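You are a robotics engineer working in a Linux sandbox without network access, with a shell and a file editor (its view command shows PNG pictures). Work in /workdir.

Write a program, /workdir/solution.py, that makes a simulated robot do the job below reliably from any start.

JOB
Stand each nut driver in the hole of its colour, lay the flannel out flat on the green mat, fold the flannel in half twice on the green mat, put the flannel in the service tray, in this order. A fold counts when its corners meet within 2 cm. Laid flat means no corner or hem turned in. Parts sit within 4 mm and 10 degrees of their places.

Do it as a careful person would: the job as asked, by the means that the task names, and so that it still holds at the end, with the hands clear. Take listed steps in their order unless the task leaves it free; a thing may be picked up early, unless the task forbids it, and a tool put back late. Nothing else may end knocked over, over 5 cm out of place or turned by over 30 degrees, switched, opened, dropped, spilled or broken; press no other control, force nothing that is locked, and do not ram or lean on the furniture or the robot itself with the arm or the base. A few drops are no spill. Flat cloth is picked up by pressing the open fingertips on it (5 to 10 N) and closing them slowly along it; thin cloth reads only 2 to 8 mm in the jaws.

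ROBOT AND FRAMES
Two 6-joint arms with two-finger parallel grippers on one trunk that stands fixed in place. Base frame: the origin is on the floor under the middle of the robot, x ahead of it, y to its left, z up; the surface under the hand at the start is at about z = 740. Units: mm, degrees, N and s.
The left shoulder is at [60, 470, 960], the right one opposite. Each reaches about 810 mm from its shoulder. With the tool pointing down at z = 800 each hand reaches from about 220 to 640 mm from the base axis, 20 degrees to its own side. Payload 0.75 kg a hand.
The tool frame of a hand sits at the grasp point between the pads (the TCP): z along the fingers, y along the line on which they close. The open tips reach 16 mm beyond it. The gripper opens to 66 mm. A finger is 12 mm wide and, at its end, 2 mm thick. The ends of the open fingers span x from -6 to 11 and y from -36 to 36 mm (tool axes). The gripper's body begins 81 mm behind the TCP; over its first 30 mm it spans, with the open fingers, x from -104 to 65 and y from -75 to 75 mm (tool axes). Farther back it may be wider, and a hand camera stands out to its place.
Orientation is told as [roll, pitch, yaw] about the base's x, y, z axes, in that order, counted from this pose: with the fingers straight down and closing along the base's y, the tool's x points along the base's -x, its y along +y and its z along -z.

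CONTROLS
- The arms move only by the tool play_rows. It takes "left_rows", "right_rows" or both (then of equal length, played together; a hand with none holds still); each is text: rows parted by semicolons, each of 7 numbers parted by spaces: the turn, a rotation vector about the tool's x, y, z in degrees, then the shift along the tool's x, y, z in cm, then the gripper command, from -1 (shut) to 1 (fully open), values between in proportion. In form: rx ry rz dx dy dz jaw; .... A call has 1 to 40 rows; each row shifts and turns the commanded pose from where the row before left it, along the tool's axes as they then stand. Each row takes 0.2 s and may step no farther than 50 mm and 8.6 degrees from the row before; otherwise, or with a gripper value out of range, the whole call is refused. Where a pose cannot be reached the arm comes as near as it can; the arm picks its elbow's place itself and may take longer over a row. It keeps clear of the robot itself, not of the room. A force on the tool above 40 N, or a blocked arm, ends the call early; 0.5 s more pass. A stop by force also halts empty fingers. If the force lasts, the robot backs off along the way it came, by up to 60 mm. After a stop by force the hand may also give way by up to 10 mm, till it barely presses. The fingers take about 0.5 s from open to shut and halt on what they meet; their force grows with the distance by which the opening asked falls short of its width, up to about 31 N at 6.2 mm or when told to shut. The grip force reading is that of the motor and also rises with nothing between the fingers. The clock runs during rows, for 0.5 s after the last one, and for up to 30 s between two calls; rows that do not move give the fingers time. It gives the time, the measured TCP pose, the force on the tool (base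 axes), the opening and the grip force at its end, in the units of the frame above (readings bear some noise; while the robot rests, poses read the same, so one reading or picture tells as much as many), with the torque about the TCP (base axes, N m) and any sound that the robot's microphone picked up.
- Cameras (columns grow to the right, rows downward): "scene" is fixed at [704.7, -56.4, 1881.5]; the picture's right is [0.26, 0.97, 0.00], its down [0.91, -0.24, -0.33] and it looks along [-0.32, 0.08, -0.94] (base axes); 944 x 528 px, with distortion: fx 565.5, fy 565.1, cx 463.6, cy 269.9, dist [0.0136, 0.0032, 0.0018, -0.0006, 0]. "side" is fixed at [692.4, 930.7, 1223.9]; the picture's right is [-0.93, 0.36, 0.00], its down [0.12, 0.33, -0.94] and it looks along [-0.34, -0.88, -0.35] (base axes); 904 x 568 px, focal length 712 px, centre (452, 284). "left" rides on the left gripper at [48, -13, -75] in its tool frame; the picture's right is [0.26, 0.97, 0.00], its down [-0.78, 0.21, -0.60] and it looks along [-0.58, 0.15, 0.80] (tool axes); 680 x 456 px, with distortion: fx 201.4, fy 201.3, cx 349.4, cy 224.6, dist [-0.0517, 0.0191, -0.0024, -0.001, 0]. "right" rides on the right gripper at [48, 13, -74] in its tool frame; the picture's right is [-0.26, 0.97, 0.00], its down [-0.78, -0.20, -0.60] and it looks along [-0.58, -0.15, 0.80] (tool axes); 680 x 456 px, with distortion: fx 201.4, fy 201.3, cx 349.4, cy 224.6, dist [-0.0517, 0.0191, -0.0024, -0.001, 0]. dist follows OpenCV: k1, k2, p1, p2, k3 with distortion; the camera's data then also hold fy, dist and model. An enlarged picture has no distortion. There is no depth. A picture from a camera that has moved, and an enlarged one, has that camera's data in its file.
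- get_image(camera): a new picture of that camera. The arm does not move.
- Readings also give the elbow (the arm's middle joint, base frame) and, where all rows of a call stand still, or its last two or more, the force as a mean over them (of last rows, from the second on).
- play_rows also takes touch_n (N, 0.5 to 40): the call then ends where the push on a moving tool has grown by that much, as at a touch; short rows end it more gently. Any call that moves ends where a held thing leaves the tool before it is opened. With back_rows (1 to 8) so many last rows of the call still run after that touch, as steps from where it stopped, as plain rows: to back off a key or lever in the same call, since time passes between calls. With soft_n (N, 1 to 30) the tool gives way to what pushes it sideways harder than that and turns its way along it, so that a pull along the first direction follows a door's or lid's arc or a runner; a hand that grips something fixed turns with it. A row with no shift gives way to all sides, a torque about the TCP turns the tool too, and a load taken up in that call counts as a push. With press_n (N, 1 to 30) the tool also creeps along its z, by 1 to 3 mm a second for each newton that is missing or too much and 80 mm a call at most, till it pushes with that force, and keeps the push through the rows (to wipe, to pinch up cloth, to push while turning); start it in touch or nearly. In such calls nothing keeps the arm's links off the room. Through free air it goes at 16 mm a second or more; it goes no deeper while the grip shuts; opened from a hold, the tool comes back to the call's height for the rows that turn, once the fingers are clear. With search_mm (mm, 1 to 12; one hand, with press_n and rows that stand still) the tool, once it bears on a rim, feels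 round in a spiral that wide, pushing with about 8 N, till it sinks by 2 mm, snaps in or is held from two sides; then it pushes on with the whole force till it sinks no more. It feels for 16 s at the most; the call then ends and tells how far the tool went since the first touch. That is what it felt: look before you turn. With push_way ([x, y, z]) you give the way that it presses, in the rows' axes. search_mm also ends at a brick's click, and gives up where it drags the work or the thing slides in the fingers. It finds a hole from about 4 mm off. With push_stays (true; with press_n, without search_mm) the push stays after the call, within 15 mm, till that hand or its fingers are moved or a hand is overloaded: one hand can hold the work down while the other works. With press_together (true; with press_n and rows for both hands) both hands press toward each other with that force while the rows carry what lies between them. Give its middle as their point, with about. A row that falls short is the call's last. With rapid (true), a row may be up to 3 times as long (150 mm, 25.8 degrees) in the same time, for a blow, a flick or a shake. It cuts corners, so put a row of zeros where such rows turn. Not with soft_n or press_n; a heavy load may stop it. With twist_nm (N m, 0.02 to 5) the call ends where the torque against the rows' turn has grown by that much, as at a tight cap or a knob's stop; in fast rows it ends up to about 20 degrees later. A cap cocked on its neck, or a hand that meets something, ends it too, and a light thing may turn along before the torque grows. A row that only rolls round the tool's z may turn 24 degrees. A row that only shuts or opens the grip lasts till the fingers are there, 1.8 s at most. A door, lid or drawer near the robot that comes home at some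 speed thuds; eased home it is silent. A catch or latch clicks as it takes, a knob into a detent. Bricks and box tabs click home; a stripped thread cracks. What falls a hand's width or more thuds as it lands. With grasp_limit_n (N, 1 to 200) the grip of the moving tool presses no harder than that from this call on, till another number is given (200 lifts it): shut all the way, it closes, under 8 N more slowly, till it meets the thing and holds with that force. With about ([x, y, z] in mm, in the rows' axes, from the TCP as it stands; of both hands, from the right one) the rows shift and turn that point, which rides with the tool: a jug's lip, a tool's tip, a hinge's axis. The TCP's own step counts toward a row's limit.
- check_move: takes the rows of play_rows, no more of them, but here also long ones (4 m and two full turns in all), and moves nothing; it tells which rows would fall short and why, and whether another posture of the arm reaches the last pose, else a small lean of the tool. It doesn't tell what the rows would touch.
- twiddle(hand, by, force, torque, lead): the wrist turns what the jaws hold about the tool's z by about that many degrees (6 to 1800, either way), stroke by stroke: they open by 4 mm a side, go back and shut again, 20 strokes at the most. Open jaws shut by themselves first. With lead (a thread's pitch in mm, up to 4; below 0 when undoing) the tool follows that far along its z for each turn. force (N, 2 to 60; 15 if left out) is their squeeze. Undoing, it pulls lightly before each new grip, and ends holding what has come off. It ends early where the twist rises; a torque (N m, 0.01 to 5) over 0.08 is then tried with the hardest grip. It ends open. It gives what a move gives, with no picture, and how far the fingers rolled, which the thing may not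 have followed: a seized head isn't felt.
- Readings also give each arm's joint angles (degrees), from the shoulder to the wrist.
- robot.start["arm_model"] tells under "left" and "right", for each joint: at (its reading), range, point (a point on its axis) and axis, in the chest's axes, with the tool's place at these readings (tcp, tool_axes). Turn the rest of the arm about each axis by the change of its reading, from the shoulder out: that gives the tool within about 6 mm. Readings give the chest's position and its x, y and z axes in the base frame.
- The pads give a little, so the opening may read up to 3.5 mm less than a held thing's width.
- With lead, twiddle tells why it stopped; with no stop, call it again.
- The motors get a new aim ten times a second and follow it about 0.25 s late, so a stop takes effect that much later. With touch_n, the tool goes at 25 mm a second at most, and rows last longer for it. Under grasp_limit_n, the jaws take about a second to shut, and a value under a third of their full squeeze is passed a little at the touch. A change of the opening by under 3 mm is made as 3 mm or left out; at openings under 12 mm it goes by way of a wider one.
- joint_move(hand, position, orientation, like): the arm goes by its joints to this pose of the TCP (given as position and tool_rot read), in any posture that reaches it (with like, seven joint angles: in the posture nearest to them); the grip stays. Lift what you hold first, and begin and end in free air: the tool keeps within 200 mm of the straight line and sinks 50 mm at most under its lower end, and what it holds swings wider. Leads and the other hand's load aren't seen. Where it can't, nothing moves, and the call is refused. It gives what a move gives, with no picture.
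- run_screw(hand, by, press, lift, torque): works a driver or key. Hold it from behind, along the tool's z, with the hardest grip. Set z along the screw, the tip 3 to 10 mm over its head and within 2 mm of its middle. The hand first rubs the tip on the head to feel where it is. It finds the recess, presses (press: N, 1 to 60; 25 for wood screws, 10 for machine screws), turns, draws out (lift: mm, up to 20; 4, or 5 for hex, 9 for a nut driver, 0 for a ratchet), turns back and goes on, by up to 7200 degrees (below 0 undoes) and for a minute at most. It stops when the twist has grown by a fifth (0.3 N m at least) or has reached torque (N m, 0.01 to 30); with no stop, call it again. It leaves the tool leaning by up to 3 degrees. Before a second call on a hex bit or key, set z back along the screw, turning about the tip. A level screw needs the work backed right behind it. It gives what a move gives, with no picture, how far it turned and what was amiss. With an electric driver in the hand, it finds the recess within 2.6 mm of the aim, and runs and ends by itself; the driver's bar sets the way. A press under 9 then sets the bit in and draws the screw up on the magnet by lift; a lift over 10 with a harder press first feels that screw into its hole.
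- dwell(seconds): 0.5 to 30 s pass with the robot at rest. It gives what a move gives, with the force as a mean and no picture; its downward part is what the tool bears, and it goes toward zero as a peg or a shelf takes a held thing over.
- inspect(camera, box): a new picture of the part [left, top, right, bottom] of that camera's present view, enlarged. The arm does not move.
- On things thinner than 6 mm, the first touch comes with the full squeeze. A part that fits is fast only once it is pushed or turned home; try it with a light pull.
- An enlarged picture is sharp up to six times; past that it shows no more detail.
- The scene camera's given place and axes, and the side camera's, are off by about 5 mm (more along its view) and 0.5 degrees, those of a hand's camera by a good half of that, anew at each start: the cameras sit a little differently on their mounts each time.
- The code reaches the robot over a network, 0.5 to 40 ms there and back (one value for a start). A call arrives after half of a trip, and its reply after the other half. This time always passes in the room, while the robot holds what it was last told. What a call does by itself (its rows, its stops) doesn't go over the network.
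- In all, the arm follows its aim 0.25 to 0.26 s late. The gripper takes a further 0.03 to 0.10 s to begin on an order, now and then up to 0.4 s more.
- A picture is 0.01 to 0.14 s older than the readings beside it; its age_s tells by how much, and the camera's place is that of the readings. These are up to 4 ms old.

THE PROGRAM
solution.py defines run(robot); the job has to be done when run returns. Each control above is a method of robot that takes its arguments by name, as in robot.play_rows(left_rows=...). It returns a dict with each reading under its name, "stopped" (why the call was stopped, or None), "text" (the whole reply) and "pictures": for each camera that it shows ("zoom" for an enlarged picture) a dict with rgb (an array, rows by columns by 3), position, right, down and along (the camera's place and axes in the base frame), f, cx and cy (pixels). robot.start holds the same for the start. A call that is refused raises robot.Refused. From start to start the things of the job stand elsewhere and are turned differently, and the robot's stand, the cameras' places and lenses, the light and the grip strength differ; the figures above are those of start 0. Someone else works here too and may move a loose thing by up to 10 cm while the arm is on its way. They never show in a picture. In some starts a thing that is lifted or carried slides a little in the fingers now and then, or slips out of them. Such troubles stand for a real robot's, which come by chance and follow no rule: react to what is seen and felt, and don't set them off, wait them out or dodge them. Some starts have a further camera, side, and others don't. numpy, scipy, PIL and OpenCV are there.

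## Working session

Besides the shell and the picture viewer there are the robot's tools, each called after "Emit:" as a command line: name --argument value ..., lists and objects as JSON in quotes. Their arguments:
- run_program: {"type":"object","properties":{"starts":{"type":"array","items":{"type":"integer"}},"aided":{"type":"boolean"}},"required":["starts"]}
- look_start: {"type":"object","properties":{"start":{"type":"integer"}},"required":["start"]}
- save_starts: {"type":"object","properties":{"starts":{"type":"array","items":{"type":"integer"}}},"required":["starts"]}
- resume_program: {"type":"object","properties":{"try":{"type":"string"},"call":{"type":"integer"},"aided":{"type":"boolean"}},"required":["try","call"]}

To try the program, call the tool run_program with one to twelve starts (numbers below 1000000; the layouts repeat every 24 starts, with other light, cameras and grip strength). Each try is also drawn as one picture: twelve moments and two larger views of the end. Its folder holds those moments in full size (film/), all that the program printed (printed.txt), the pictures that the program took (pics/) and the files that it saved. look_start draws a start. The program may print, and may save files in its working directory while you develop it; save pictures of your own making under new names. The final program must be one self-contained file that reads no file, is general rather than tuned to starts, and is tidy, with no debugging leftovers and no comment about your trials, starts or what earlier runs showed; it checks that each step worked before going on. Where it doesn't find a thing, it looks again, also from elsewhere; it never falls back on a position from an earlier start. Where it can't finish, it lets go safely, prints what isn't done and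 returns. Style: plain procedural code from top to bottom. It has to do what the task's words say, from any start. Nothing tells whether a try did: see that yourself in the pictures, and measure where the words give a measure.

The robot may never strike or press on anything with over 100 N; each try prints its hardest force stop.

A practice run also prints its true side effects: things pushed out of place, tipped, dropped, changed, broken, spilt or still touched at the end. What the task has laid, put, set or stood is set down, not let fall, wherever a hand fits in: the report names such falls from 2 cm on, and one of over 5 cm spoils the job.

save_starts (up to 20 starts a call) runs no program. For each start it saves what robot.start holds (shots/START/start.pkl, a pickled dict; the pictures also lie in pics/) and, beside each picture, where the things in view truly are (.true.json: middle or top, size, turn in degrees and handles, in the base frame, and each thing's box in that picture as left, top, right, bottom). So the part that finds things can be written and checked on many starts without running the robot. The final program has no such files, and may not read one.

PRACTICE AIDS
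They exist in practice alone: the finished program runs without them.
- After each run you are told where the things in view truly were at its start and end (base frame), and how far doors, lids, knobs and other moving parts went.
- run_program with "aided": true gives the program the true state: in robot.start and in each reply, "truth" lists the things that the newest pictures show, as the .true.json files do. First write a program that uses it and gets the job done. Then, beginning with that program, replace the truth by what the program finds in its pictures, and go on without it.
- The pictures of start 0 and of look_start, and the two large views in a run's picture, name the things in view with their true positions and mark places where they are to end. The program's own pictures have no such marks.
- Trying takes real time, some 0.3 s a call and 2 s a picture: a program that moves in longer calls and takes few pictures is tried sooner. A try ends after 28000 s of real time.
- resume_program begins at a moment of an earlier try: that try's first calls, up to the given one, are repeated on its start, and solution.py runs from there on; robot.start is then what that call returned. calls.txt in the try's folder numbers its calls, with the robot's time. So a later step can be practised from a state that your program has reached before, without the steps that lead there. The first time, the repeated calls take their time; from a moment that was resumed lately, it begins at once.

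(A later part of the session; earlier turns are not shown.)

```bash
cd /workdir; cat dev/x1.py; cat src/y_dev.py src/z_run.py
```

```text
def comb(corners, way, backs=(58.0,), inset=24.0, tilt=3.0):
    """Hold the top layer down with one finger, and stroke its corners out with the other."""
    spots = corners + inset * np.array([[1], [-1]]) * direction(way - 90)
    openings = np.r_[0, 0, np.linspace(0, FULLY_OPEN, 8), FULLY_OPEN]
    for back in backs:
        starts = spots - back * direction(way)
        plans = [low_pose(hand, [start, start + FULLY_OPEN / 2 * direction(way)], way + turn, way, tilt)
                 for hand, start, turn in zip(HANDS, starts, (-90, 90))]
        plans = [plan for plan in plans if plan]
        log("comb", [(plan.hand, plan.lean) for plan in plans])
        def to(height, step, opening):
            count = max(len(line(p.hand, S.goal[p.hand], above_mat(p.spot, height), p.axes, step=step)) for p in plans)
            follow({p.hand: line(p.hand, S.goal[p.hand], above_mat(p.spot, height), p.axes, count=count) for p in plans}, opening)
        to(40, 20, 0.0)
        settle([plan.hand for plan in plans], 2.0)
        to(7, 8, 0.0)
        paths = {}
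        for plan in plans:
            paths[plan.hand] = [line(plan.hand, S.goal[plan.hand], above_mat(plan.spot + opening / 2 * direction(way), 7 + opening / 2 * np.radians(tilt)))[-1] for opening in openings]
        follow(paths, openings, press_n=3.0, push_way=list(unit(sum(plan.axes.T @ -UP for plan in plans))))
        gaps("combing", way, FIRST_FOLD); tipsnap(half=60)
        draw_off({hand: 38 * UP for hand in paths}, 12)
        for hand in paths:
            anchor(hand)
        gaps("combed", way, FIRST_FOLD)


def fold1(cloth, fold=FIRST_FOLD):
    take_near_edge(cloth, fold)
    span, corners = span_of(aimed_at), draw_near(fold)
    def lead(short, height, tilt):
        way = heading(corners[1] - corners[0]) + 90
        ends = corners.mean(0) + (fold.aside + np.array([[-span], [span]]) / 2) * direction(way - 90)
        lead_edge(ends - (FLAP + short) * direction(way), way, height, tilt)
        return way
    for short, height in ((fold.depth - 30, fold.depth - 22), (90, 110)):
        corners = far_edge(lead(short, height, 0), fold.size)
    lead(42, 66, 10); lead(10, 30, 20); settle(HANDS, 2.5)
    way = lead(0, 19, 20)
    gaps("lowered", way, fold)
    leave_edge()
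    gaps("released", way, fold)
    comb(corners, way)
    cloth = look_at_cloth(); corner_snaps(cloth, way, fold)
    pat_down(cloth, (way + 45, way - 45))
    cloth = look_at_cloth(); gaps("patted", way, fold); corner_snaps(cloth, way, fold); is_folded(cloth, way, fold)
    return cloth


def strip_end(strip):
    corners = four_corners(strip)
    way = heading(corners[1] + corners[2] - corners[0] - corners[3])
    near = corners[0] + LONG_SIDE * direction(way)
    return np.array([near, near + 167 * direction(way + 90)]), way


def to_edge(strip):
    for _ in range(4):
        corners, way = strip_end(strip)
        goal = from_frame(S.mat, [max(-105, 325 - S.mat[0]), TABLE_EDGE - OVERHANG])
        shift = goal - corners.mean(0)
        log("strip end", to_frame(S.mat, corners), way); gaps("slid", S.mat[2], FIRST_FOLD)
        if abs(shift @ direction(S.mat[2] + 90)) < 7:
            break
        slide(strip, corners.mean(0) - np.arange(max(85, shift @ direction(way) + 85), 300, 10)[:, None] * direction(way), shift, wrap(S.mat[2] - 90 - way))
        strip = look_at_cloth()
    return strip


def lead_end(place, way, height, tilt, step=14):
    """Lead the right hand to a place, its fingertips tipped along a heading as far as its reach allows."""
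    options = (low_pose("right", [place], way - 90, way, more, TABLE_Z + height + 6) for more in range(int(tilt), 70, 5))
    pose = next((pose for pose in options if pose and pose.lean == 0), None)
    log("lead end", to_frame(S.mat, place), height, tilt, pose and np.degrees(np.arcsin(pose.axes[:2, 2] @ direction(way))))
    carry({"right": line("right", S.goal["right"], above_mat(place, height), pose and pose.axes, step=step)})


def true4(tag, way):
    c = truth_now(); o = np.argsort(c[:, :2] @ direction(way) - 3 * (c[:, 2] > TABLE_Z + 12) * 100); tip = now_at("right")[0]
    log("T4", tag, "tip", np.r_[to_frame(S.mat, tip), tip[2] - TABLE_Z].round().astype(int).tolist(), [np.r_[to_frame(S.mat, p), p[2] - TABLE_Z].round().astype(int).tolist() for p in c])


def watch():
    """left hand looks along x at the strip"""
    pass


def fold2(strip, inset=82.0, course=((0.04, 40, 30), (0.15, 62, -10), (0.32, 62, -35), (0.6, 50, -40), (0.85, 38, -35)), last=(20, -35), flap=26.0, pics=True):
    corners, way = strip_end(strip)
    grip = corners[0] + inset * unit(corners[1] - corners[0])
    end = grip - (LONG_SIDE - flap) * direction(way)
    log('END', to_frame(S.mat, corners).tolist(), way)
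    bite = TABLE_EDGE - 5 - to_frame(S.mat, grip)[1]
    end = grip - (LONG_SIDE - bite - flap) * direction(way); log("END bite", bite)
    grip = grip + (BITE - bite) * direction(way)
    if not take_fold("right", grip, way, -42, 0, 62):
        raise Mishap("missed")
    way += 180
    true4("held", way)
    start = aimed_at("right")[0][:2]
    for share, height, tilt in course:
        lead_end(start + share * (end - start), way, height, tilt)
        true4("share %.2f" % share, way)
        if pics: zsnap(square_round(now_at("right")[0], 130, TABLE_Z + 30)); topsnap(now_at("right")[0][:2], 150)
    lead_end(end, way, *last)
    settle(["right"], 2.0)
    true4("lowered", way); tipsnap(["right"], 70)
    place, axes = aimed_at("right")
    toe = lambda opening: TIP + [0, -np.sign(axes[2, 1]) * opening / 2, 0]
    openings, path = [10, 20, 30, 40, 50, 60], [S.goal["right"]]
    for opening in openings:
        path.append(solve_near("right", place + at_height(0.6 * opening * direction(way), 0), axes, path[-1], toe(opening)))
    follow({"right": path[1:]}, openings)
    draw_off({"right": 50 * UP}, 12)
    packet = look_at_cloth()
    true4("released", way); gaps("released", way); topsnap(packet.middle, 130); zsnap(square_round(packet.middle, 110, TABLE_Z))
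    return packet


def pat(hand, spots):
    path = [reaching(hand, above_mat(spots[0], -4), 0)]
    for spot in spots:
        for height in (30, 30, 18, 8, 0, -5, -5, 10, 24, 30):
            path += line(hand, path[-1], above_mat(spot, height), count=1)
    travel(hand, path[1], 0.0, TABLE_Z + 100)
    settle([hand], 2.0)
    follow({hand: path[1:] + line(hand, path[-1], above_mat(spots[-1], 70), count=2)})
    set_opening([hand], 30.0)


def back_on(strip, shift):
    corners, way = strip_end(strip)
    slide(strip, [corners.mean(0) - 300 * direction(way)], -shift * direction(way))
    strip = look_at_cloth()
    corners, way = strip_end(strip)
    pat("right", corners[0] + 10 * direction(way + 90) - np.array([[36], [55], [75], [100], [130], [165], [196]]) * direction(way))
    strip = look_at_cloth(); zsnap(square_round(corners.mean(0), 130, TABLE_Z))
    return strip
#DEVFILE
np.set_printoptions(precision=1, suppress=True, linewidth=250)
T0 = time.time(); S.debug = None; S.size = 0; S.cap = 2500
def log(*a):
    with open("log.txt", "a") as f: print(*a, file=f)
def report(hands, n, options, stopped):
    r = S.last
    log("[%4.0f %6.1f] n%d" % (time.time() - T0, r["t"], n), {k: v for k, v in options.items() if k != "push_way"} or "",
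        *["| %s %s e%s q%s F%s w%.1f g%.0f" % (h[0], now_at(h)[0], now_at(h)[0] - aimed_at(h)[0], S.reading[h].round().astype(int), np.round(r[h + "_ft_force"]).astype(int), width(h), r[h + "_grasp_force"]) for h in hands], stopped or "")
    if stopped or "press_n" in options and any(length(now_at(h)[0] - aimed_at(h)[0]) > 22 for h in hands): log("      TEXT", " ".join(l for l in r["text"].split("\n") if not l.startswith(("left_", "right_", "chest", "t:")))[:500])
def save_state(name):
    pickle.dump({k: v for k, v in vars(S).items() if k not in ("robot",)}, open(name + ".pkl", "wb"))
    log("STATE", name, "t", S.last["t"])
def load_state(robot, path):
    vars(S).update(pickle.load(open(path, "rb"))); S.robot = robot; S.cap = 2500
def keep(name, obj): pickle.dump(obj, open(name + ".pkl", "wb"))
def show(name, rgb): cv2.imwrite(name + ".jpg", np.clip(rgb, 0, 255).astype(np.uint8)[..., ::-1])


def record(name, camera):
    S.count = getattr(S, "count", 0) + 1
    c = dict(camera); c["rgb"] = cv2.imencode(".jpg", camera["rgb"][..., ::-1], [cv2.IMWRITE_JPEG_QUALITY, 96])[1]
    keep("c%03d_%s" % (S.count, name), dict(camera=c, truth=getattr(S, "truth", None), tray=S.tray, mat=getattr(S, "mat", None), holes=S.holes,
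         tool={h: now_at(h, TCP) for h in HANDS}, held=getattr(S, "held", None), t=S.last["t"]))
    log("   pic c%03d_%s" % (S.count, name))




def describe(cloth):
    t = [o for o in (S.truth or []) if o["name"] == "flannel" and "own_corners" in o]
    if t: log("TRUTH", np.array(t[0]["own_corners"]).astype(int).tolist(), {k: v for k, v in t[0].items() if k in ("lies_open", "top_z", "foot_top_z", "folds")})
    if cloth is None: return log("no cloth")
    log("cloth share %.2f" % cloth.share, [(*c.place.round().astype(int).tolist(), int(c.angle), round(float(c.likeness), 2)) for c in cloth.corners])
    im = cloth.view.copy(); cell = lambda p: tuple(int(round(v)) for v in ((np.asarray(p)[:2] - cloth.origin) / CLOTH_CELL)[::-1])
    for p in cloth.outline[::2]: cv2.circle(im, cell(p), 0, (255, 0, 255), -1)
    for c in cloth.corners:
        cv2.circle(im, cell(c.place), 4, (255, 255, 255), 1)
        if c.likeness > 0.3: cv2.line(im, cell(c.place), cell(c.place + 40 * c.likeness * direction(c.long)), (0, 255, 255), 2)
    for k, p in enumerate(t[0]["own_corners"] if t else []): cv2.putText(im, str(k), tuple(np.add(cell(p), (-4, 4)).tolist()), 0, 0.45, (0, 0, 255), 2)
    show("v%03d" % S.count, im)
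def snap(name="side"):
    try: r = S.robot.get_image(camera=name)
    except Exception as e: name = "scene"; r = S.robot.get_image(camera=name)
    show("s%03d_%.0f_%s" % (S.count, S.last["t"], name), r["pictures"][name]["rgb"])
    t = [o for o in (r.get("truth") or []) if o["name"] == "flannel" and "own_corners" in o]
    if t and 0: log("HANG", (max(now_at(h)[0][2] for h in HANDS if S.opening[h] == 0) - np.array(t[0]["own_corners"])[:, 2]).astype(int) if min(S.opening.values()) == 0 else "")
def true_corners():
    return np.array([o for o in S.truth if o["name"] == "flannel" and "own_corners" in o][0]["own_corners"], float)
def take_over(robot, path):
    load_state(robot, path); note(robot.start); S.goal = dict(S.reading)
    for h in HANDS:
        S.command[h] = read_pose(robot.start, h); S.opening[h] = 0.0 if width(h) < 12 else FULLY_OPEN; S.adrift[h] = True; S.lead[h] = np.zeros(6); anchor(h)
def variant(first):
    import os
    k = max(int(n[:3]) for n in os.listdir('/workdir/runs') if n[:3].isdigit()); log("VARIANT", os.getcwd(), k, k - first)
    return k - first
def tell(tag):
    take_close_up("scene", mat_corners(70)); c = true_corners(); d = c[:, None] - c
    log("TRUTH", tag, c.astype(int).tolist(), "3d %.0f xy %.0f" % (length(d).max(), length(d[..., :2]).max()), [o["top_z"] for o in S.truth if o["name"] == "flannel"])
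def zsnap(points):
    r = S.robot.get_image(camera="side")["pictures"]["side"]; p = project(r, points); c = p.mean(0); h = np.abs(p - c).max()
    z = S.robot.inspect(camera="side", box=[int(c[0] - h), int(c[1] - h * .6), int(c[0] + h), int(c[1] + h * .6)])
    show("h%03d_%.0f" % (S.count, S.last["t"]), z["pictures"]["zoom"]["rgb"])
def truth_now():
    S.truth = S.robot.get_image(camera="scene")["truth"]; return true_corners()
def tipsnap(hands=HANDS, half=45):
    for hand in hands:
        p, a = now_at(hand); cam = take_close_up(hand, p + np.array([[0, -half, -half], [0, half, -half], [0, half, half * .6], [0, -half, half * .6]]) @ a.T); show("h%03d_%s" % (S.count, hand), cam["rgb"])
    c = truth_now(); log("TIPS", *[(c[np.argmin(length(c - now_at(h)[0] + [0, 0, -3]))] - now_at(h)[0]).astype(int) for h in hands], [width(h) for h in hands])
def topsnap(centre, half=115, z=748):
    cam = take_close_up("scene", square_round(centre, half, z)); show("h%03d_top" % S.count, top_view(cam, centre[:2], half, z, 0.4)[0]); log("TOP", S.count, centre, true_corners().astype(int).tolist())
def pairs(tag):
    c = true_corners(); d = c[:, None] - c; o = np.argsort(length(d[0])); p = [(0, o[1]), tuple(o[2:])]
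    log("PAIRS", tag, *["3d %.0f xy %.0f" % (length(c[a] - c[b]), length((c[a] - c[b])[:2])) for a, b in p])
def gaps(tag, way, fold=None):
    """true corner offsets against the lowest corner, along `way` (toward the hems) and to the left of it"""
    c = truth_now(); a = direction(way); d = c[:, None] - c; rel = lambda p, q: np.r_[(p - q)[:2] @ a, (p - q)[:2] @ across(a), (p - q)[2]].round().astype(int).tolist()
    if fold is FIRST_FOLD:
        o = np.argsort(c[:, :2] @ across(a))[::-1]; ps = [sorted(p, key=lambda k: c[k, 2]) for p in (o[:2], o[2:])]
        log("GAPS1", tag, *[rel(c[t], c[b]) for b, t in ps], "3d %.0f" % max(length(c[t] - c[b]) for b, t in ps))
    else:
        b = np.argmin(c[:, 2]); log("GAPS2", tag, *[rel(c[(b + k) % 4], c[b]) for k in (1, 2, 3)], "3d %.0f xy %.0f" % (length(d).max(), length(d[..., :2]).max()))
def corner_snaps(cloth, way, fold):
    for side in (45, -45): topsnap(outermost(cloth, way + side) - 25 * direction(way + side), 60)
# ---------------------------------------------------------------- the job

def clear_away():
    """Put down what is still held, and take the hands out of the way."""
    if min(S.opening.values()) == 0:
        put_down()
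    park(HANDS, square_round(np.array([480.0, 0.0]), 300, TABLE_Z))


def run(robot):
    begin(robot)
    steps = [("finding the mat and the holes", survey), ("standing the nut drivers", stand_drivers),
             ("laying the flannel flat and folding it", fold_flannel), ("putting the flannel in the tray", stow_flannel)]
    try:
        while steps:
            steps[0][1]()
            save_state("after%d" % (4 - len(steps)))  # DEV
            steps.pop(0)
        print("Done.")
    except (Trouble, robot.Refused) as trouble:
        print("Not done: %s (%s)." % ("; ".join(name for name, _ in steps), trouble))
        import traceback; log(traceback.format_exc())  # DEV
        try:
            clear_away()
        except (Trouble, robot.Refused) as trouble:
            print("The hands could not be taken out of the way (%s)." % trouble)
```

```bash
cd /workdir; cat src/a_geometry.py src/d_motion.py
```

```text
"""Stand six nut drivers in their holes, then spread, fold and stow a flannel.

Units are mm, degrees and N in the robot's base frame. A pose is a pair (position, axes).
"""
import re
import time, pickle  # DEV
from types import SimpleNamespace

import cv2
import numpy as np
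from scipy import ndimage
from scipy.optimize import least_squares
from scipy.spatial import ConvexHull
from scipy.spatial.transform import Rotation

HANDS = ("left", "right")
UP = np.array([0.0, 0.0, 1.0])
FINGERS_DOWN = np.diag([-1.0, 1.0, -1.0])

# The arms.
SHOULDER = {"left": np.array([60.0, 470.0, 960.0]), "right": np.array([60.0, -470.0, 960.0])}
JOINT_SIGN = {"left": np.array([-1, 1, 1, -1, 1, -1]), "right": np.ones(6)}
JOINT_LOW = np.array([-170.0, -100.0, 22.0, -171.0, -101.0, -171.0])
JOINT_HIGH = np.array([170.0, 68.6, 172.0, 171.0, 122.0, 171.0])
UPPER_ARM, FOREARM, WRIST = np.array([59.5, 0.0, 300.0]), 300.0, 199.75
TIP = np.array([5.0, 0.0, 16.0])  # between the fingertips, in the tool's axes
FULLY_OPEN = 66.0

# The workplace. The tray's x runs from its near wall to its rail, from the row of holes.
TABLE_Z = 740.0
MAT_HALF = np.array([200.0, 235.0])
RAIL_Z, TRAY_FLOOR_Z = 798.0, 746.0
TRAY_OUTSIDE = ((-267.0, -165.0), (25.0, 165.0))
TRAY_INSIDE = ((-259.0, -157.0), (-25.0, 157.0))
HOLE_PITCH, RING_RADIUS = 52.0, 16.0

S = SimpleNamespace()  # what the program knows of the robot and the room


class Trouble(Exception):
    """A step could not be carried out."""


# ---------------------------------------------------------------- geometry

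def unit(v):
    v = np.asarray(v, float)
    return v / (np.linalg.norm(v, axis=-1, keepdims=True) + 1e-12)


def length(v):
    return np.linalg.norm(v, axis=-1)


def at_height(xy, z):
    xy = np.asarray(xy, float)[..., :2]
    return np.concatenate([xy, np.full(xy.shape[:-1] + (1,), float(z))], -1)


def heading(v):
    return np.degrees(np.arctan2(v[1], v[0]))


def direction(angle):
    return np.array([np.cos(np.radians(angle)), np.sin(np.radians(angle))])


def across(v):
    return np.array([-v[1], v[0]])


def wrap(angle, period=360.0):
    return (angle + period / 2) % period - period / 2


def turned(vector):
    return cv2.Rodrigues(np.radians(np.asarray(vector, float)))[0]


def turn_of(axes):
    return Rotation.from_matrix(axes).as_rotvec(degrees=True)


def about_z(angle):
    c, s = direction(angle)
    return np.array([[c, -s, 0.0], [s, c, 0.0], [0.0, 0.0, 1.0]])


def about_y(angle):
    c, s = direction(angle)
    return np.array([[c, 0.0, s], [0.0, 1.0, 0.0], [-s, 0.0, c]])


def tool_axes(yaw, lean=0.0):
    """Fingers down and closing across the yaw, their tips leaning toward the yaw."""
    return about_z(yaw) @ about_y(-lean) @ FINGERS_DOWN


def to_frame(frame, xy):
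    """Base coordinates into those of a flat frame (x, y, yaw)."""
    return (np.asarray(xy, float)[..., :2] - frame[:2]) @ about_z(frame[2])[:2, :2]


def from_frame(frame, xy):
    return frame[:2] + np.asarray(xy, float)[..., :2] @ about_z(frame[2])[:2, :2].T


def within(frame, box, xy, margin=0.0):
    local = to_frame(frame, xy)
    return np.all((local > np.subtract(box[0], margin)) & (local < np.add(box[1], margin)), -1)


# ---------------------------------------------------------------- kinematics
# An arm's model holds six offsets of its joints, the shift of its base and the base's tilt.
# Without one, the fitted model is meant; AS_READ gives the pose that the robot reports.

AS_READ = np.zeros(11)
TCP = np.zeros(3)


def arm_chain(hand, q, model=None):
    """The tool's pose, with the axes of the six joints and a point on each."""
    model = S.model[hand] if model is None else model
    q, shoulder = q + model[:6], SHOULDER[hand] + model[6:9]
    waist = turned([model[9], model[10], 0]) @ about_z(q[0])
    fore = waist @ about_y(q[1] + q[2])
    roll = fore @ about_z(q[3])
    axes = roll @ about_y(q[4]) @ about_z(q[5])
    elbow = shoulder + waist @ about_y(q[1]) @ UPPER_ARM
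    wrist = elbow + FOREARM * fore[:, 2]
    spins = np.array([waist[:, 2], waist[:, 1], waist[:, 1], fore[:, 2], roll[:, 1], axes[:, 2]])
    return wrist + WRIST * axes[:, 2], axes, spins, np.array([shoulder, shoulder, elbow, wrist, wrist, wrist])


def tool_pose(hand, q, point=TCP, model=None):
    position, axes = arm_chain(hand, q, model)[:2]
    return position + axes @ point, axes


def solve_near(hand, place, axes, near, point=TIP, freedom=8.0, model=None):
    """Joint angles close to `near` that bring a point of the tool to a place.

    The orientation gives way at the joints' ends and where the wrist is straight.
    """
    low, high = (JOINT_LOW, JOINT_HIGH) if model is None else (JOINT_LOW - 30, JOINT_HIGH + 30)
    q = np.clip(near, low, high)
    for _ in range(25):
        position, now, spins, points = arm_chain(hand, q, model)
        position = position + now @ point
        slope = np.vstack([np.radians(np.cross(spins, position - points).T) * 8, spins.T, np.eye(6) / freedom])
        error = np.r_[(place - position) * 8, turn_of(axes @ now.T), (near - q) / freedom]
        step = np.linalg.lstsq(slope, error, rcond=None)[0]
        stuck = ((q >= high) & (step > 0)) | ((q <= low) & (step < 0))
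        if stuck.any():
            step = np.linalg.lstsq(slope * ~stuck, error, rcond=None)[0]
        size = np.abs(step).max()
        q = np.clip(q + step * min(1.0, 12.0 / (size + 1e-9)), low, high)
        if size < 0.01:
            break
    return q


def postures(hand, place, axes, point=TIP, margin=0.0):
    """All joint angles within the joints' ranges that give exactly this pose."""
    model = S.model[hand]
    level = turned([-model[9], -model[10], 0])
    wrist = level @ (place - axes @ (point + WRIST * UP) - SHOULDER[hand] - model[6:9])
    upper = length(UPPER_ARM)
    cosine = (wrist @ wrist - upper ** 2 - FOREARM ** 2) / (2 * upper * FOREARM)
    if abs(cosine) > 1:
        return []
    bend, crank = np.degrees(np.arccos(cosine)), heading(UPPER_ARM[[2, 0]])
    q1, q3 = heading(wrist), bend + crank
    q2 = heading([wrist[2], length(wrist[:2])]) - heading([upper, 0] + FOREARM * direction(bend)) - crank
    rest = (about_z(q1) @ about_y(q2 + q3)).T @ level @ axes
    q4, q6 = heading(rest[:2, 2]), heading([-rest[2, 0], rest[2, 1]])
    q5 = np.degrees(np.arccos(np.clip(rest[2, 2], -1, 1)))
    found = wrap(np.array([[q1, q2, q3, q4, q5, q6], [q1, q2, q3, q4 + 180, -q5, q6 + 180]]) - model[:6])
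    return [q for q in found if np.all((q > JOINT_LOW + margin) & (q < JOINT_HIGH - margin))]


def other_hand(hand):
    return HANDS[1 - HANDS.index(hand)]


def bearing(hand, place):
    return heading(np.asarray(place)[:2] - SHOULDER[hand][:2])


def distance_from(hand, place):
    return length(np.asarray(place)[..., :2] - SHOULDER[hand][:2])


# ---------------------------------------------------------------- moving the arms
# The joints stick: each comes to rest short of its command. So the command leads the wanted
# angle in the direction of travel, by a lag that is learned on the way.

USUAL_LAG = np.array([[-0.25, -1.0, -0.7, -0.5, -0.35, -0.6], [0.25, 0.3, 0.7, 0.5, 0.35, 0.6]])
GRIPPER_CORNERS = np.array([[x, side * y, z] for side in (-1, 1) for x, y, z in (
    (5, 36, 16), (14, 38, -15), (22, 42, -45), (65, 45, -81), (0, 75, -81), (0, 75, -92), (-104, 25, -81), (-55, 0, -70))], float)
GRIPPER_FACES = ConvexHull(GRIPPER_CORNERS).equations
TRAVEL_Z = 915.0


def read_pose(reply, hand):
    axes = Rotation.from_euler("xyz", reply[hand + "_tool_rot"], degrees=True).as_matrix() @ FINGERS_DOWN
    return np.array(reply[hand + "_position"], float), axes


def note(reply):
    S.last = reply
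    for hand in HANDS:
        rounded = np.delete(reply[hand + "_joint angles"], 2) * JOINT_SIGN[hand]
        S.reading[hand] = solve_near(hand, *read_pose(reply, hand), rounded, TCP, 3.0, AS_READ)


def forget_calibration():
    S.model = {hand: np.zeros(11) for hand in HANDS}
    S.mount = {name: np.zeros(6) for name in HANDS + ("scene",)}
    S.holes = {}


def begin(robot):
    S.robot, S.reading, S.tray, S.standing, S.lying = robot, {}, None, set(), {}
    forget_calibration()
    note(robot.start)
    S.goal = dict(S.reading)
    S.command = {hand: read_pose(robot.start, hand) for hand in HANDS}
    S.lead = {hand: np.zeros(6) for hand in HANDS}
    S.lag = {hand: USUAL_LAG.copy() for hand in HANDS}
    S.opening = {hand: FULLY_OPEN for hand in HANDS}
    S.adrift = {hand: True for hand in HANDS}
    S.lens = {"scene": robot.start["pictures"]["scene"]}
    for hand in HANDS:
        place, axes = S.command[hand]
        S.lens[hand] = shifted(robot.start["pictures"][hand], axes.T, -axes.T @ place)


def width(hand):
    return S.last[hand + "_width"]


def now_at(hand, point=TIP):
    return tool_pose(hand, S.reading[hand], point)


def aimed_at(hand, point=TIP):
    return tool_pose(hand, S.goal[hand], point)


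def go_by_joints(hand, q):
    """Command joint angles outright, which needs no straight path; returns whether that worked."""
    place, axes = tool_pose(hand, q, TCP, AS_READ)
    angles = Rotation.from_matrix(axes @ FINGERS_DOWN).as_euler("xyz", degrees=True)
    try:
        note(S.robot.joint_move(hand=hand, position=place.tolist(), orientation=angles.tolist(),
                                like=np.insert(q * JOINT_SIGN[hand], 2, 0.0).tolist()))
    except S.robot.Refused as refusal:
        log("joint move refused", refusal)  # DEV
        return False
    S.command[hand], S.adrift[hand] = (place, axes), bool(S.last["stopped"])
    report([hand], 0, {"joints": 1}, S.last["stopped"])  # DEV
    return not S.adrift[hand]


def bulge(hand, q):
    """How far the fingertips stray from the straight line when the joints go to these angles."""
    ends = [tool_pose(hand, angles, TIP)[0] for angles in (S.reading[hand], q, (S.reading[hand] + q) / 2)]
    return length(ends[2] - (ends[0] + ends[1]) / 2)


def rows_for(commands, openings):
    """Rows of text, the pose that each leaves commanded and the command that each belongs to."""
    rows, poses, sources = {hand: [] for hand in commands}, {hand: [S.command[hand]] for hand in commands}, []
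    for i in range(len(next(iter(commands.values())))):
        aims = {hand: tool_pose(hand, commands[hand][i], TCP, AS_READ) for hand in commands}
        moves = {hand: (aims[hand][0] - poses[hand][-1][0], turn_of(poses[hand][-1][1].T @ aims[hand][1]))
                 for hand in commands}
        parts = max(int(max(length(shift) / 49.5, length(turn) / 8.5)) + 1 for shift, turn in moves.values())
        sources += [i] * parts
        for hand, (shift, turn) in moves.items():
            for _ in range(parts):
                place, axes = poses[hand][-1]
                jaw = 2 * openings[hand][i] / FULLY_OPEN - 1
                rows[hand].append(" ".join("%.4f" % v for v in (*turn / parts, *axes.T @ shift / parts / 10, jaw)))
                poses[hand].append((place + shift / parts, axes @ turned(turn / parts)))
    return rows, poses, sources


def play(commands, openings, **options):
    """Play commanded joint angles as rows; returns why the robot stopped early, or None."""
    rows, poses, sources = rows_for(commands, openings)
    for first in range(0, len(sources), 40):
        note(S.robot.play_rows(**{hand + "_rows": "; ".join(rows[hand][first:first + 40]) for hand in rows}, **options))
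        stopped, short = S.last["stopped"], re.search(r"row (\d+)[^()]*short", S.last["text"])
        for hand in commands:
            S.command[hand] = poses[hand][min(first + 40, len(sources))]
            S.opening[hand] = openings[hand][-1]
        report(commands, len(sources), options, stopped or (short and "fell short"))  # DEV
        if short and not stopped:
            i = sources[first + int(short.group(1)) - 1]
            if "this posture" in S.last["text"] and "body" not in S.last["text"] and all(
                    bulge(hand, commands[hand][i]) < 15 and go_by_joints(hand, commands[hand][i]) for hand in commands):
                rest = [{hand: values[hand][i + 1:] for hand in commands} for values in (commands, openings)]
                return play(*rest, **options)
            stopped = "out of reach"
        if stopped or "press_n" in options:
            for hand in commands:
                axes = S.command[hand][1]
                S.goal[hand] = S.reading[hand]
                place, read_axes = tool_pose(hand, S.goal[hand] + S.lead[hand], TCP, AS_READ)
                S.command[hand] = (place, axes if length(turn_of(axes.T @ read_axes)) < 3 else read_axes)
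                S.adrift[hand] = True
        if stopped:
            return stopped
    return None


def follow(paths, opening=None, **options):
    """Move through joint angles, one row each, the hands together."""
    count = max(len(path) for path in paths.values())
    commands, openings = {}, {}
    for hand, path in paths.items():
        commands[hand] = []
        for q in list(path) + [path[-1]] * (count - len(path)):
            if np.abs(q - S.goal[hand]).max() > 1e-6:
                S.lead[hand] = np.clip(S.lead[hand] + 8 * (q - S.goal[hand]), *S.lag[hand])
            S.goal[hand] = q
            commands[hand].append(q + S.lead[hand])
        openings[hand] = np.broadcast_to(S.opening[hand] if opening is None else opening, count)
    return play(commands, openings, **options)


def anchor(hand):
    """In free air, set the command afresh after a stop has left it unknown."""
    q = S.reading[hand]
    if S.adrift[hand] and go_by_joints(hand, q + S.lead[hand]):
        S.goal[hand] = q


def settle(hands, tolerance=2.0, point=TIP):
    """In free air, nudge the joints that are off until the tool has come to where it is wanted."""
    for turn in range(4):
        commands = {}
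        for hand in hands:
            if np.abs(S.goal[hand] - S.reading[hand]).max() > 3:
                S.goal[hand] = solve_near(hand, *aimed_at(hand, point), S.reading[hand], point)
            miss, lead, lag = S.goal[hand] - S.reading[hand], S.lead[hand], S.lag[hand]
            pushing = np.array([lead <= lag[0] + 1e-6, lead >= lag[1] - 1e-6])
            if turn == 0 and not S.adrift[hand]:
                lag[:] = np.sort(np.clip(lag + 0.4 * miss * pushing, USUAL_LAG - 1.2, USUAL_LAG + 1.2), 0)
            place = now_at(hand, point)[0]
            if length(place - aimed_at(hand, point)[0]) > tolerance:
                _, _, spins, points = arm_chain(hand, S.reading[hand])
                matters = np.radians(np.abs(miss)) * length(np.cross(spins, place - points)) > 0.4 * tolerance
                middle, half = lag.mean(0), 0.4 * (lag[1] - lag[0])
                nudged = np.where(miss > 0, np.maximum(lead + 0.8 * miss, middle + half),
                                  np.minimum(lead + 0.8 * miss, middle - half))
                S.lead[hand] = np.where(matters, nudged, lead)
                if matters.any():
                    commands[hand] = [S.goal[hand] + S.lead[hand]]
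        if not commands or play(commands, {hand: [S.opening[hand]] for hand in commands}):
            return


def line(hand, start, place, axes=None, point=TIP, step=36.0, count=None):
    """Joint angles along a straight line from those at `start`."""
    from_place, from_axes = tool_pose(hand, start, point)
    turn = np.zeros(3) if axes is None else turn_of(from_axes.T @ axes)
    count = count or int(max(length(place - from_place) / step, length(turn) / 6.5)) + 1
    path = [start]
    for share in np.arange(1, count + 1) / count:
        aim = from_place + share * (place - from_place)
        path.append(solve_near(hand, aim, from_axes @ turned(share * turn), path[-1], point))
    return path[1:]


def move(hand, place, axes=None, point=TIP, step=36.0, opening=None, **options):
    return follow({hand: line(hand, S.goal[hand], place, axes, point, step)}, opening, **options)


def headroom(hand, q, load=(), ground=830.0):
    """How far the gripper and its load are above the ground and the things that stand on it."""
    points, as_read = (place + np.vstack([GRIPPER_CORNERS, *load]) @ axes.T
                       for place, axes in (tool_pose(hand, q), tool_pose(hand, q, TCP, AS_READ)))
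    tops = np.where(np.minimum(points[:, 0], as_read[:, 0]) < 182, 864.0, ground)
    if S.holes:
        tops[within(S.tray, TRAY_OUTSIDE, points, 60 if ground > 785 else 0)] = 778.0 if ground > 730 else 765.0
        tops[within(S.tray, ((-25, -165), (25, 165)), points, 15)] = RAIL_Z + 8
        for colour in S.standing:
            tops[length(points[:, :2] - S.holes[colour]) < 42] = 888.0
    return (points[:, 2] - tops).min()


def arms_apart(hand, q):
    """The width of the widest upright gap between this arm and the other one as it stands."""
    ways, spread = direction(np.arange(0, 360, 10.0)), []
    for arm, angles in ((hand, q), (other_hand(hand), S.reading[other_hand(hand)])):
        place, axes, _, joints = arm_chain(arm, angles)
        spread.append(((place + GRIPPER_CORNERS @ axes.T)[:, :2] @ ways, joints[:, :2] @ ways))
    return np.max(np.minimum(spread[0][0].min(0), spread[0][1].min(0) - 45) - np.maximum(spread[1][0].max(0), spread[1][1].max(0) + 45))


def swing(hand, start, end, load=(), spare=20.0, step=40.0):
    """Joint angles from one posture to another, raised where the gripper would come too low."""
    poses = [tool_pose(hand, start + share * (end - start)) for share in np.linspace(0, 1, 13)]
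    count = int(12 * max(max(length(b[0] - a[0]) / step, length(turn_of(a[1].T @ b[1])) / 7.0)
                         for a, b in zip(poses, poses[1:]))) + 1
    count = max(count, int(np.abs(end - start).max() / 9) + 1)
    path = start + np.linspace(0, 1, count + 1)[:, None] * (end - start)
    for _ in range(3):
        lack = np.array([max(0.0, spare - headroom(hand, q, load)) for q in path])
        lack[[0, -1]] = 0
        if lack.max() < 2:
            break
        rows = np.arange(len(path))
        lift = np.max(lack[:, None] - 15.0 * np.abs(rows[:, None] - rows), 0).clip(0)
        for i in rows[1:-1]:
            place, axes = tool_pose(hand, path[i])
            path[i] = solve_near(hand, place + lift[i] * UP, axes, path[i], TCP, 1.5)
    return list(path[1:])


def rise(hand, start, z):
    """Joint angles that take the fingertips straight up to a height, if they are lower."""
    tip = tool_pose(hand, start, TIP)[0]
    return line(hand, start, at_height(tip, z)) if tip[2] < z - 2 else [start]


def travel(hand, end, opening=None, floor=TRAVEL_Z):
    """Take an empty hand up, across and down to a posture."""
    for attempt in range(3):
        up = rise(hand, S.goal[hand], floor + 60 * attempt)
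        down = rise(hand, end, floor + 60 * attempt)[::-1]
        if S.adrift[hand]:
            follow({hand: up})
            anchor(hand)
            up = [S.goal[hand]]
        if attempt == 2 and go_by_joints(hand, down[0]):
            S.goal[hand], up = down[0], down[:1]
        stopped = follow({hand: up + swing(hand, up[-1], down[0]) + down[1:] + [end]}, opening)
        if not stopped:
            if np.abs(S.reading[hand] - end).max() > 12 and bulge(hand, end) < 25:
                go_by_joints(hand, end + S.lead[hand])
            return
    raise Trouble("the %s arm was stopped on its way: %s" % (hand, stopped))


def nearest_posture(hand, options):
    return min(options, key=lambda q: np.abs(q - S.goal[hand]).sum())


def set_opening(hands, opening, rows=2, **options):
    return follow({hand: [S.goal[hand]] * rows for hand in hands}, opening, **options)


def parking(hand, region):
    """A posture near the shoulder in which the hand hides nothing of a region from above."""
    outline = cv2.convexHull(project(camera_at("scene"), region).astype(np.float32))
    for inward in (0, 25, 50, 75):
        yaw = -inward if hand == "left" else inward
        place = at_height(SHOULDER[hand][:2] + 190 * direction(yaw), 990)
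        q = nearest_posture(hand, postures(hand, place, tool_axes(yaw)))
        position, axes = tool_pose(hand, q)
        pixels = project(camera_at("scene"), position + GRIPPER_CORNERS @ axes.T)
        if all(cv2.pointPolygonTest(outline, tuple(pixel), True) < -4 for pixel in pixels):
            break
    return q


def park(hands, region):
    for hand in hands:
        q = parking(hand, region)
        if np.abs(q - S.goal[hand]).max() > 3:
            travel(hand, q)


def mat_corners(margin=0.0):
    return at_height(from_frame(S.mat, (MAT_HALF + margin) * np.array([[-1, -1], [1, -1], [1, 1], [-1, 1]])), TABLE_Z)


def tray_corners(margin=0.0):
    (x0, y0), (x1, y1) = np.add(TRAY_OUTSIDE, [[-margin], [margin]])
    return at_height(from_frame(S.tray, [[x0, y0], [x1, y0], [x1, y1], [x0, y1]]), TRAY_FLOOR_Z)
```

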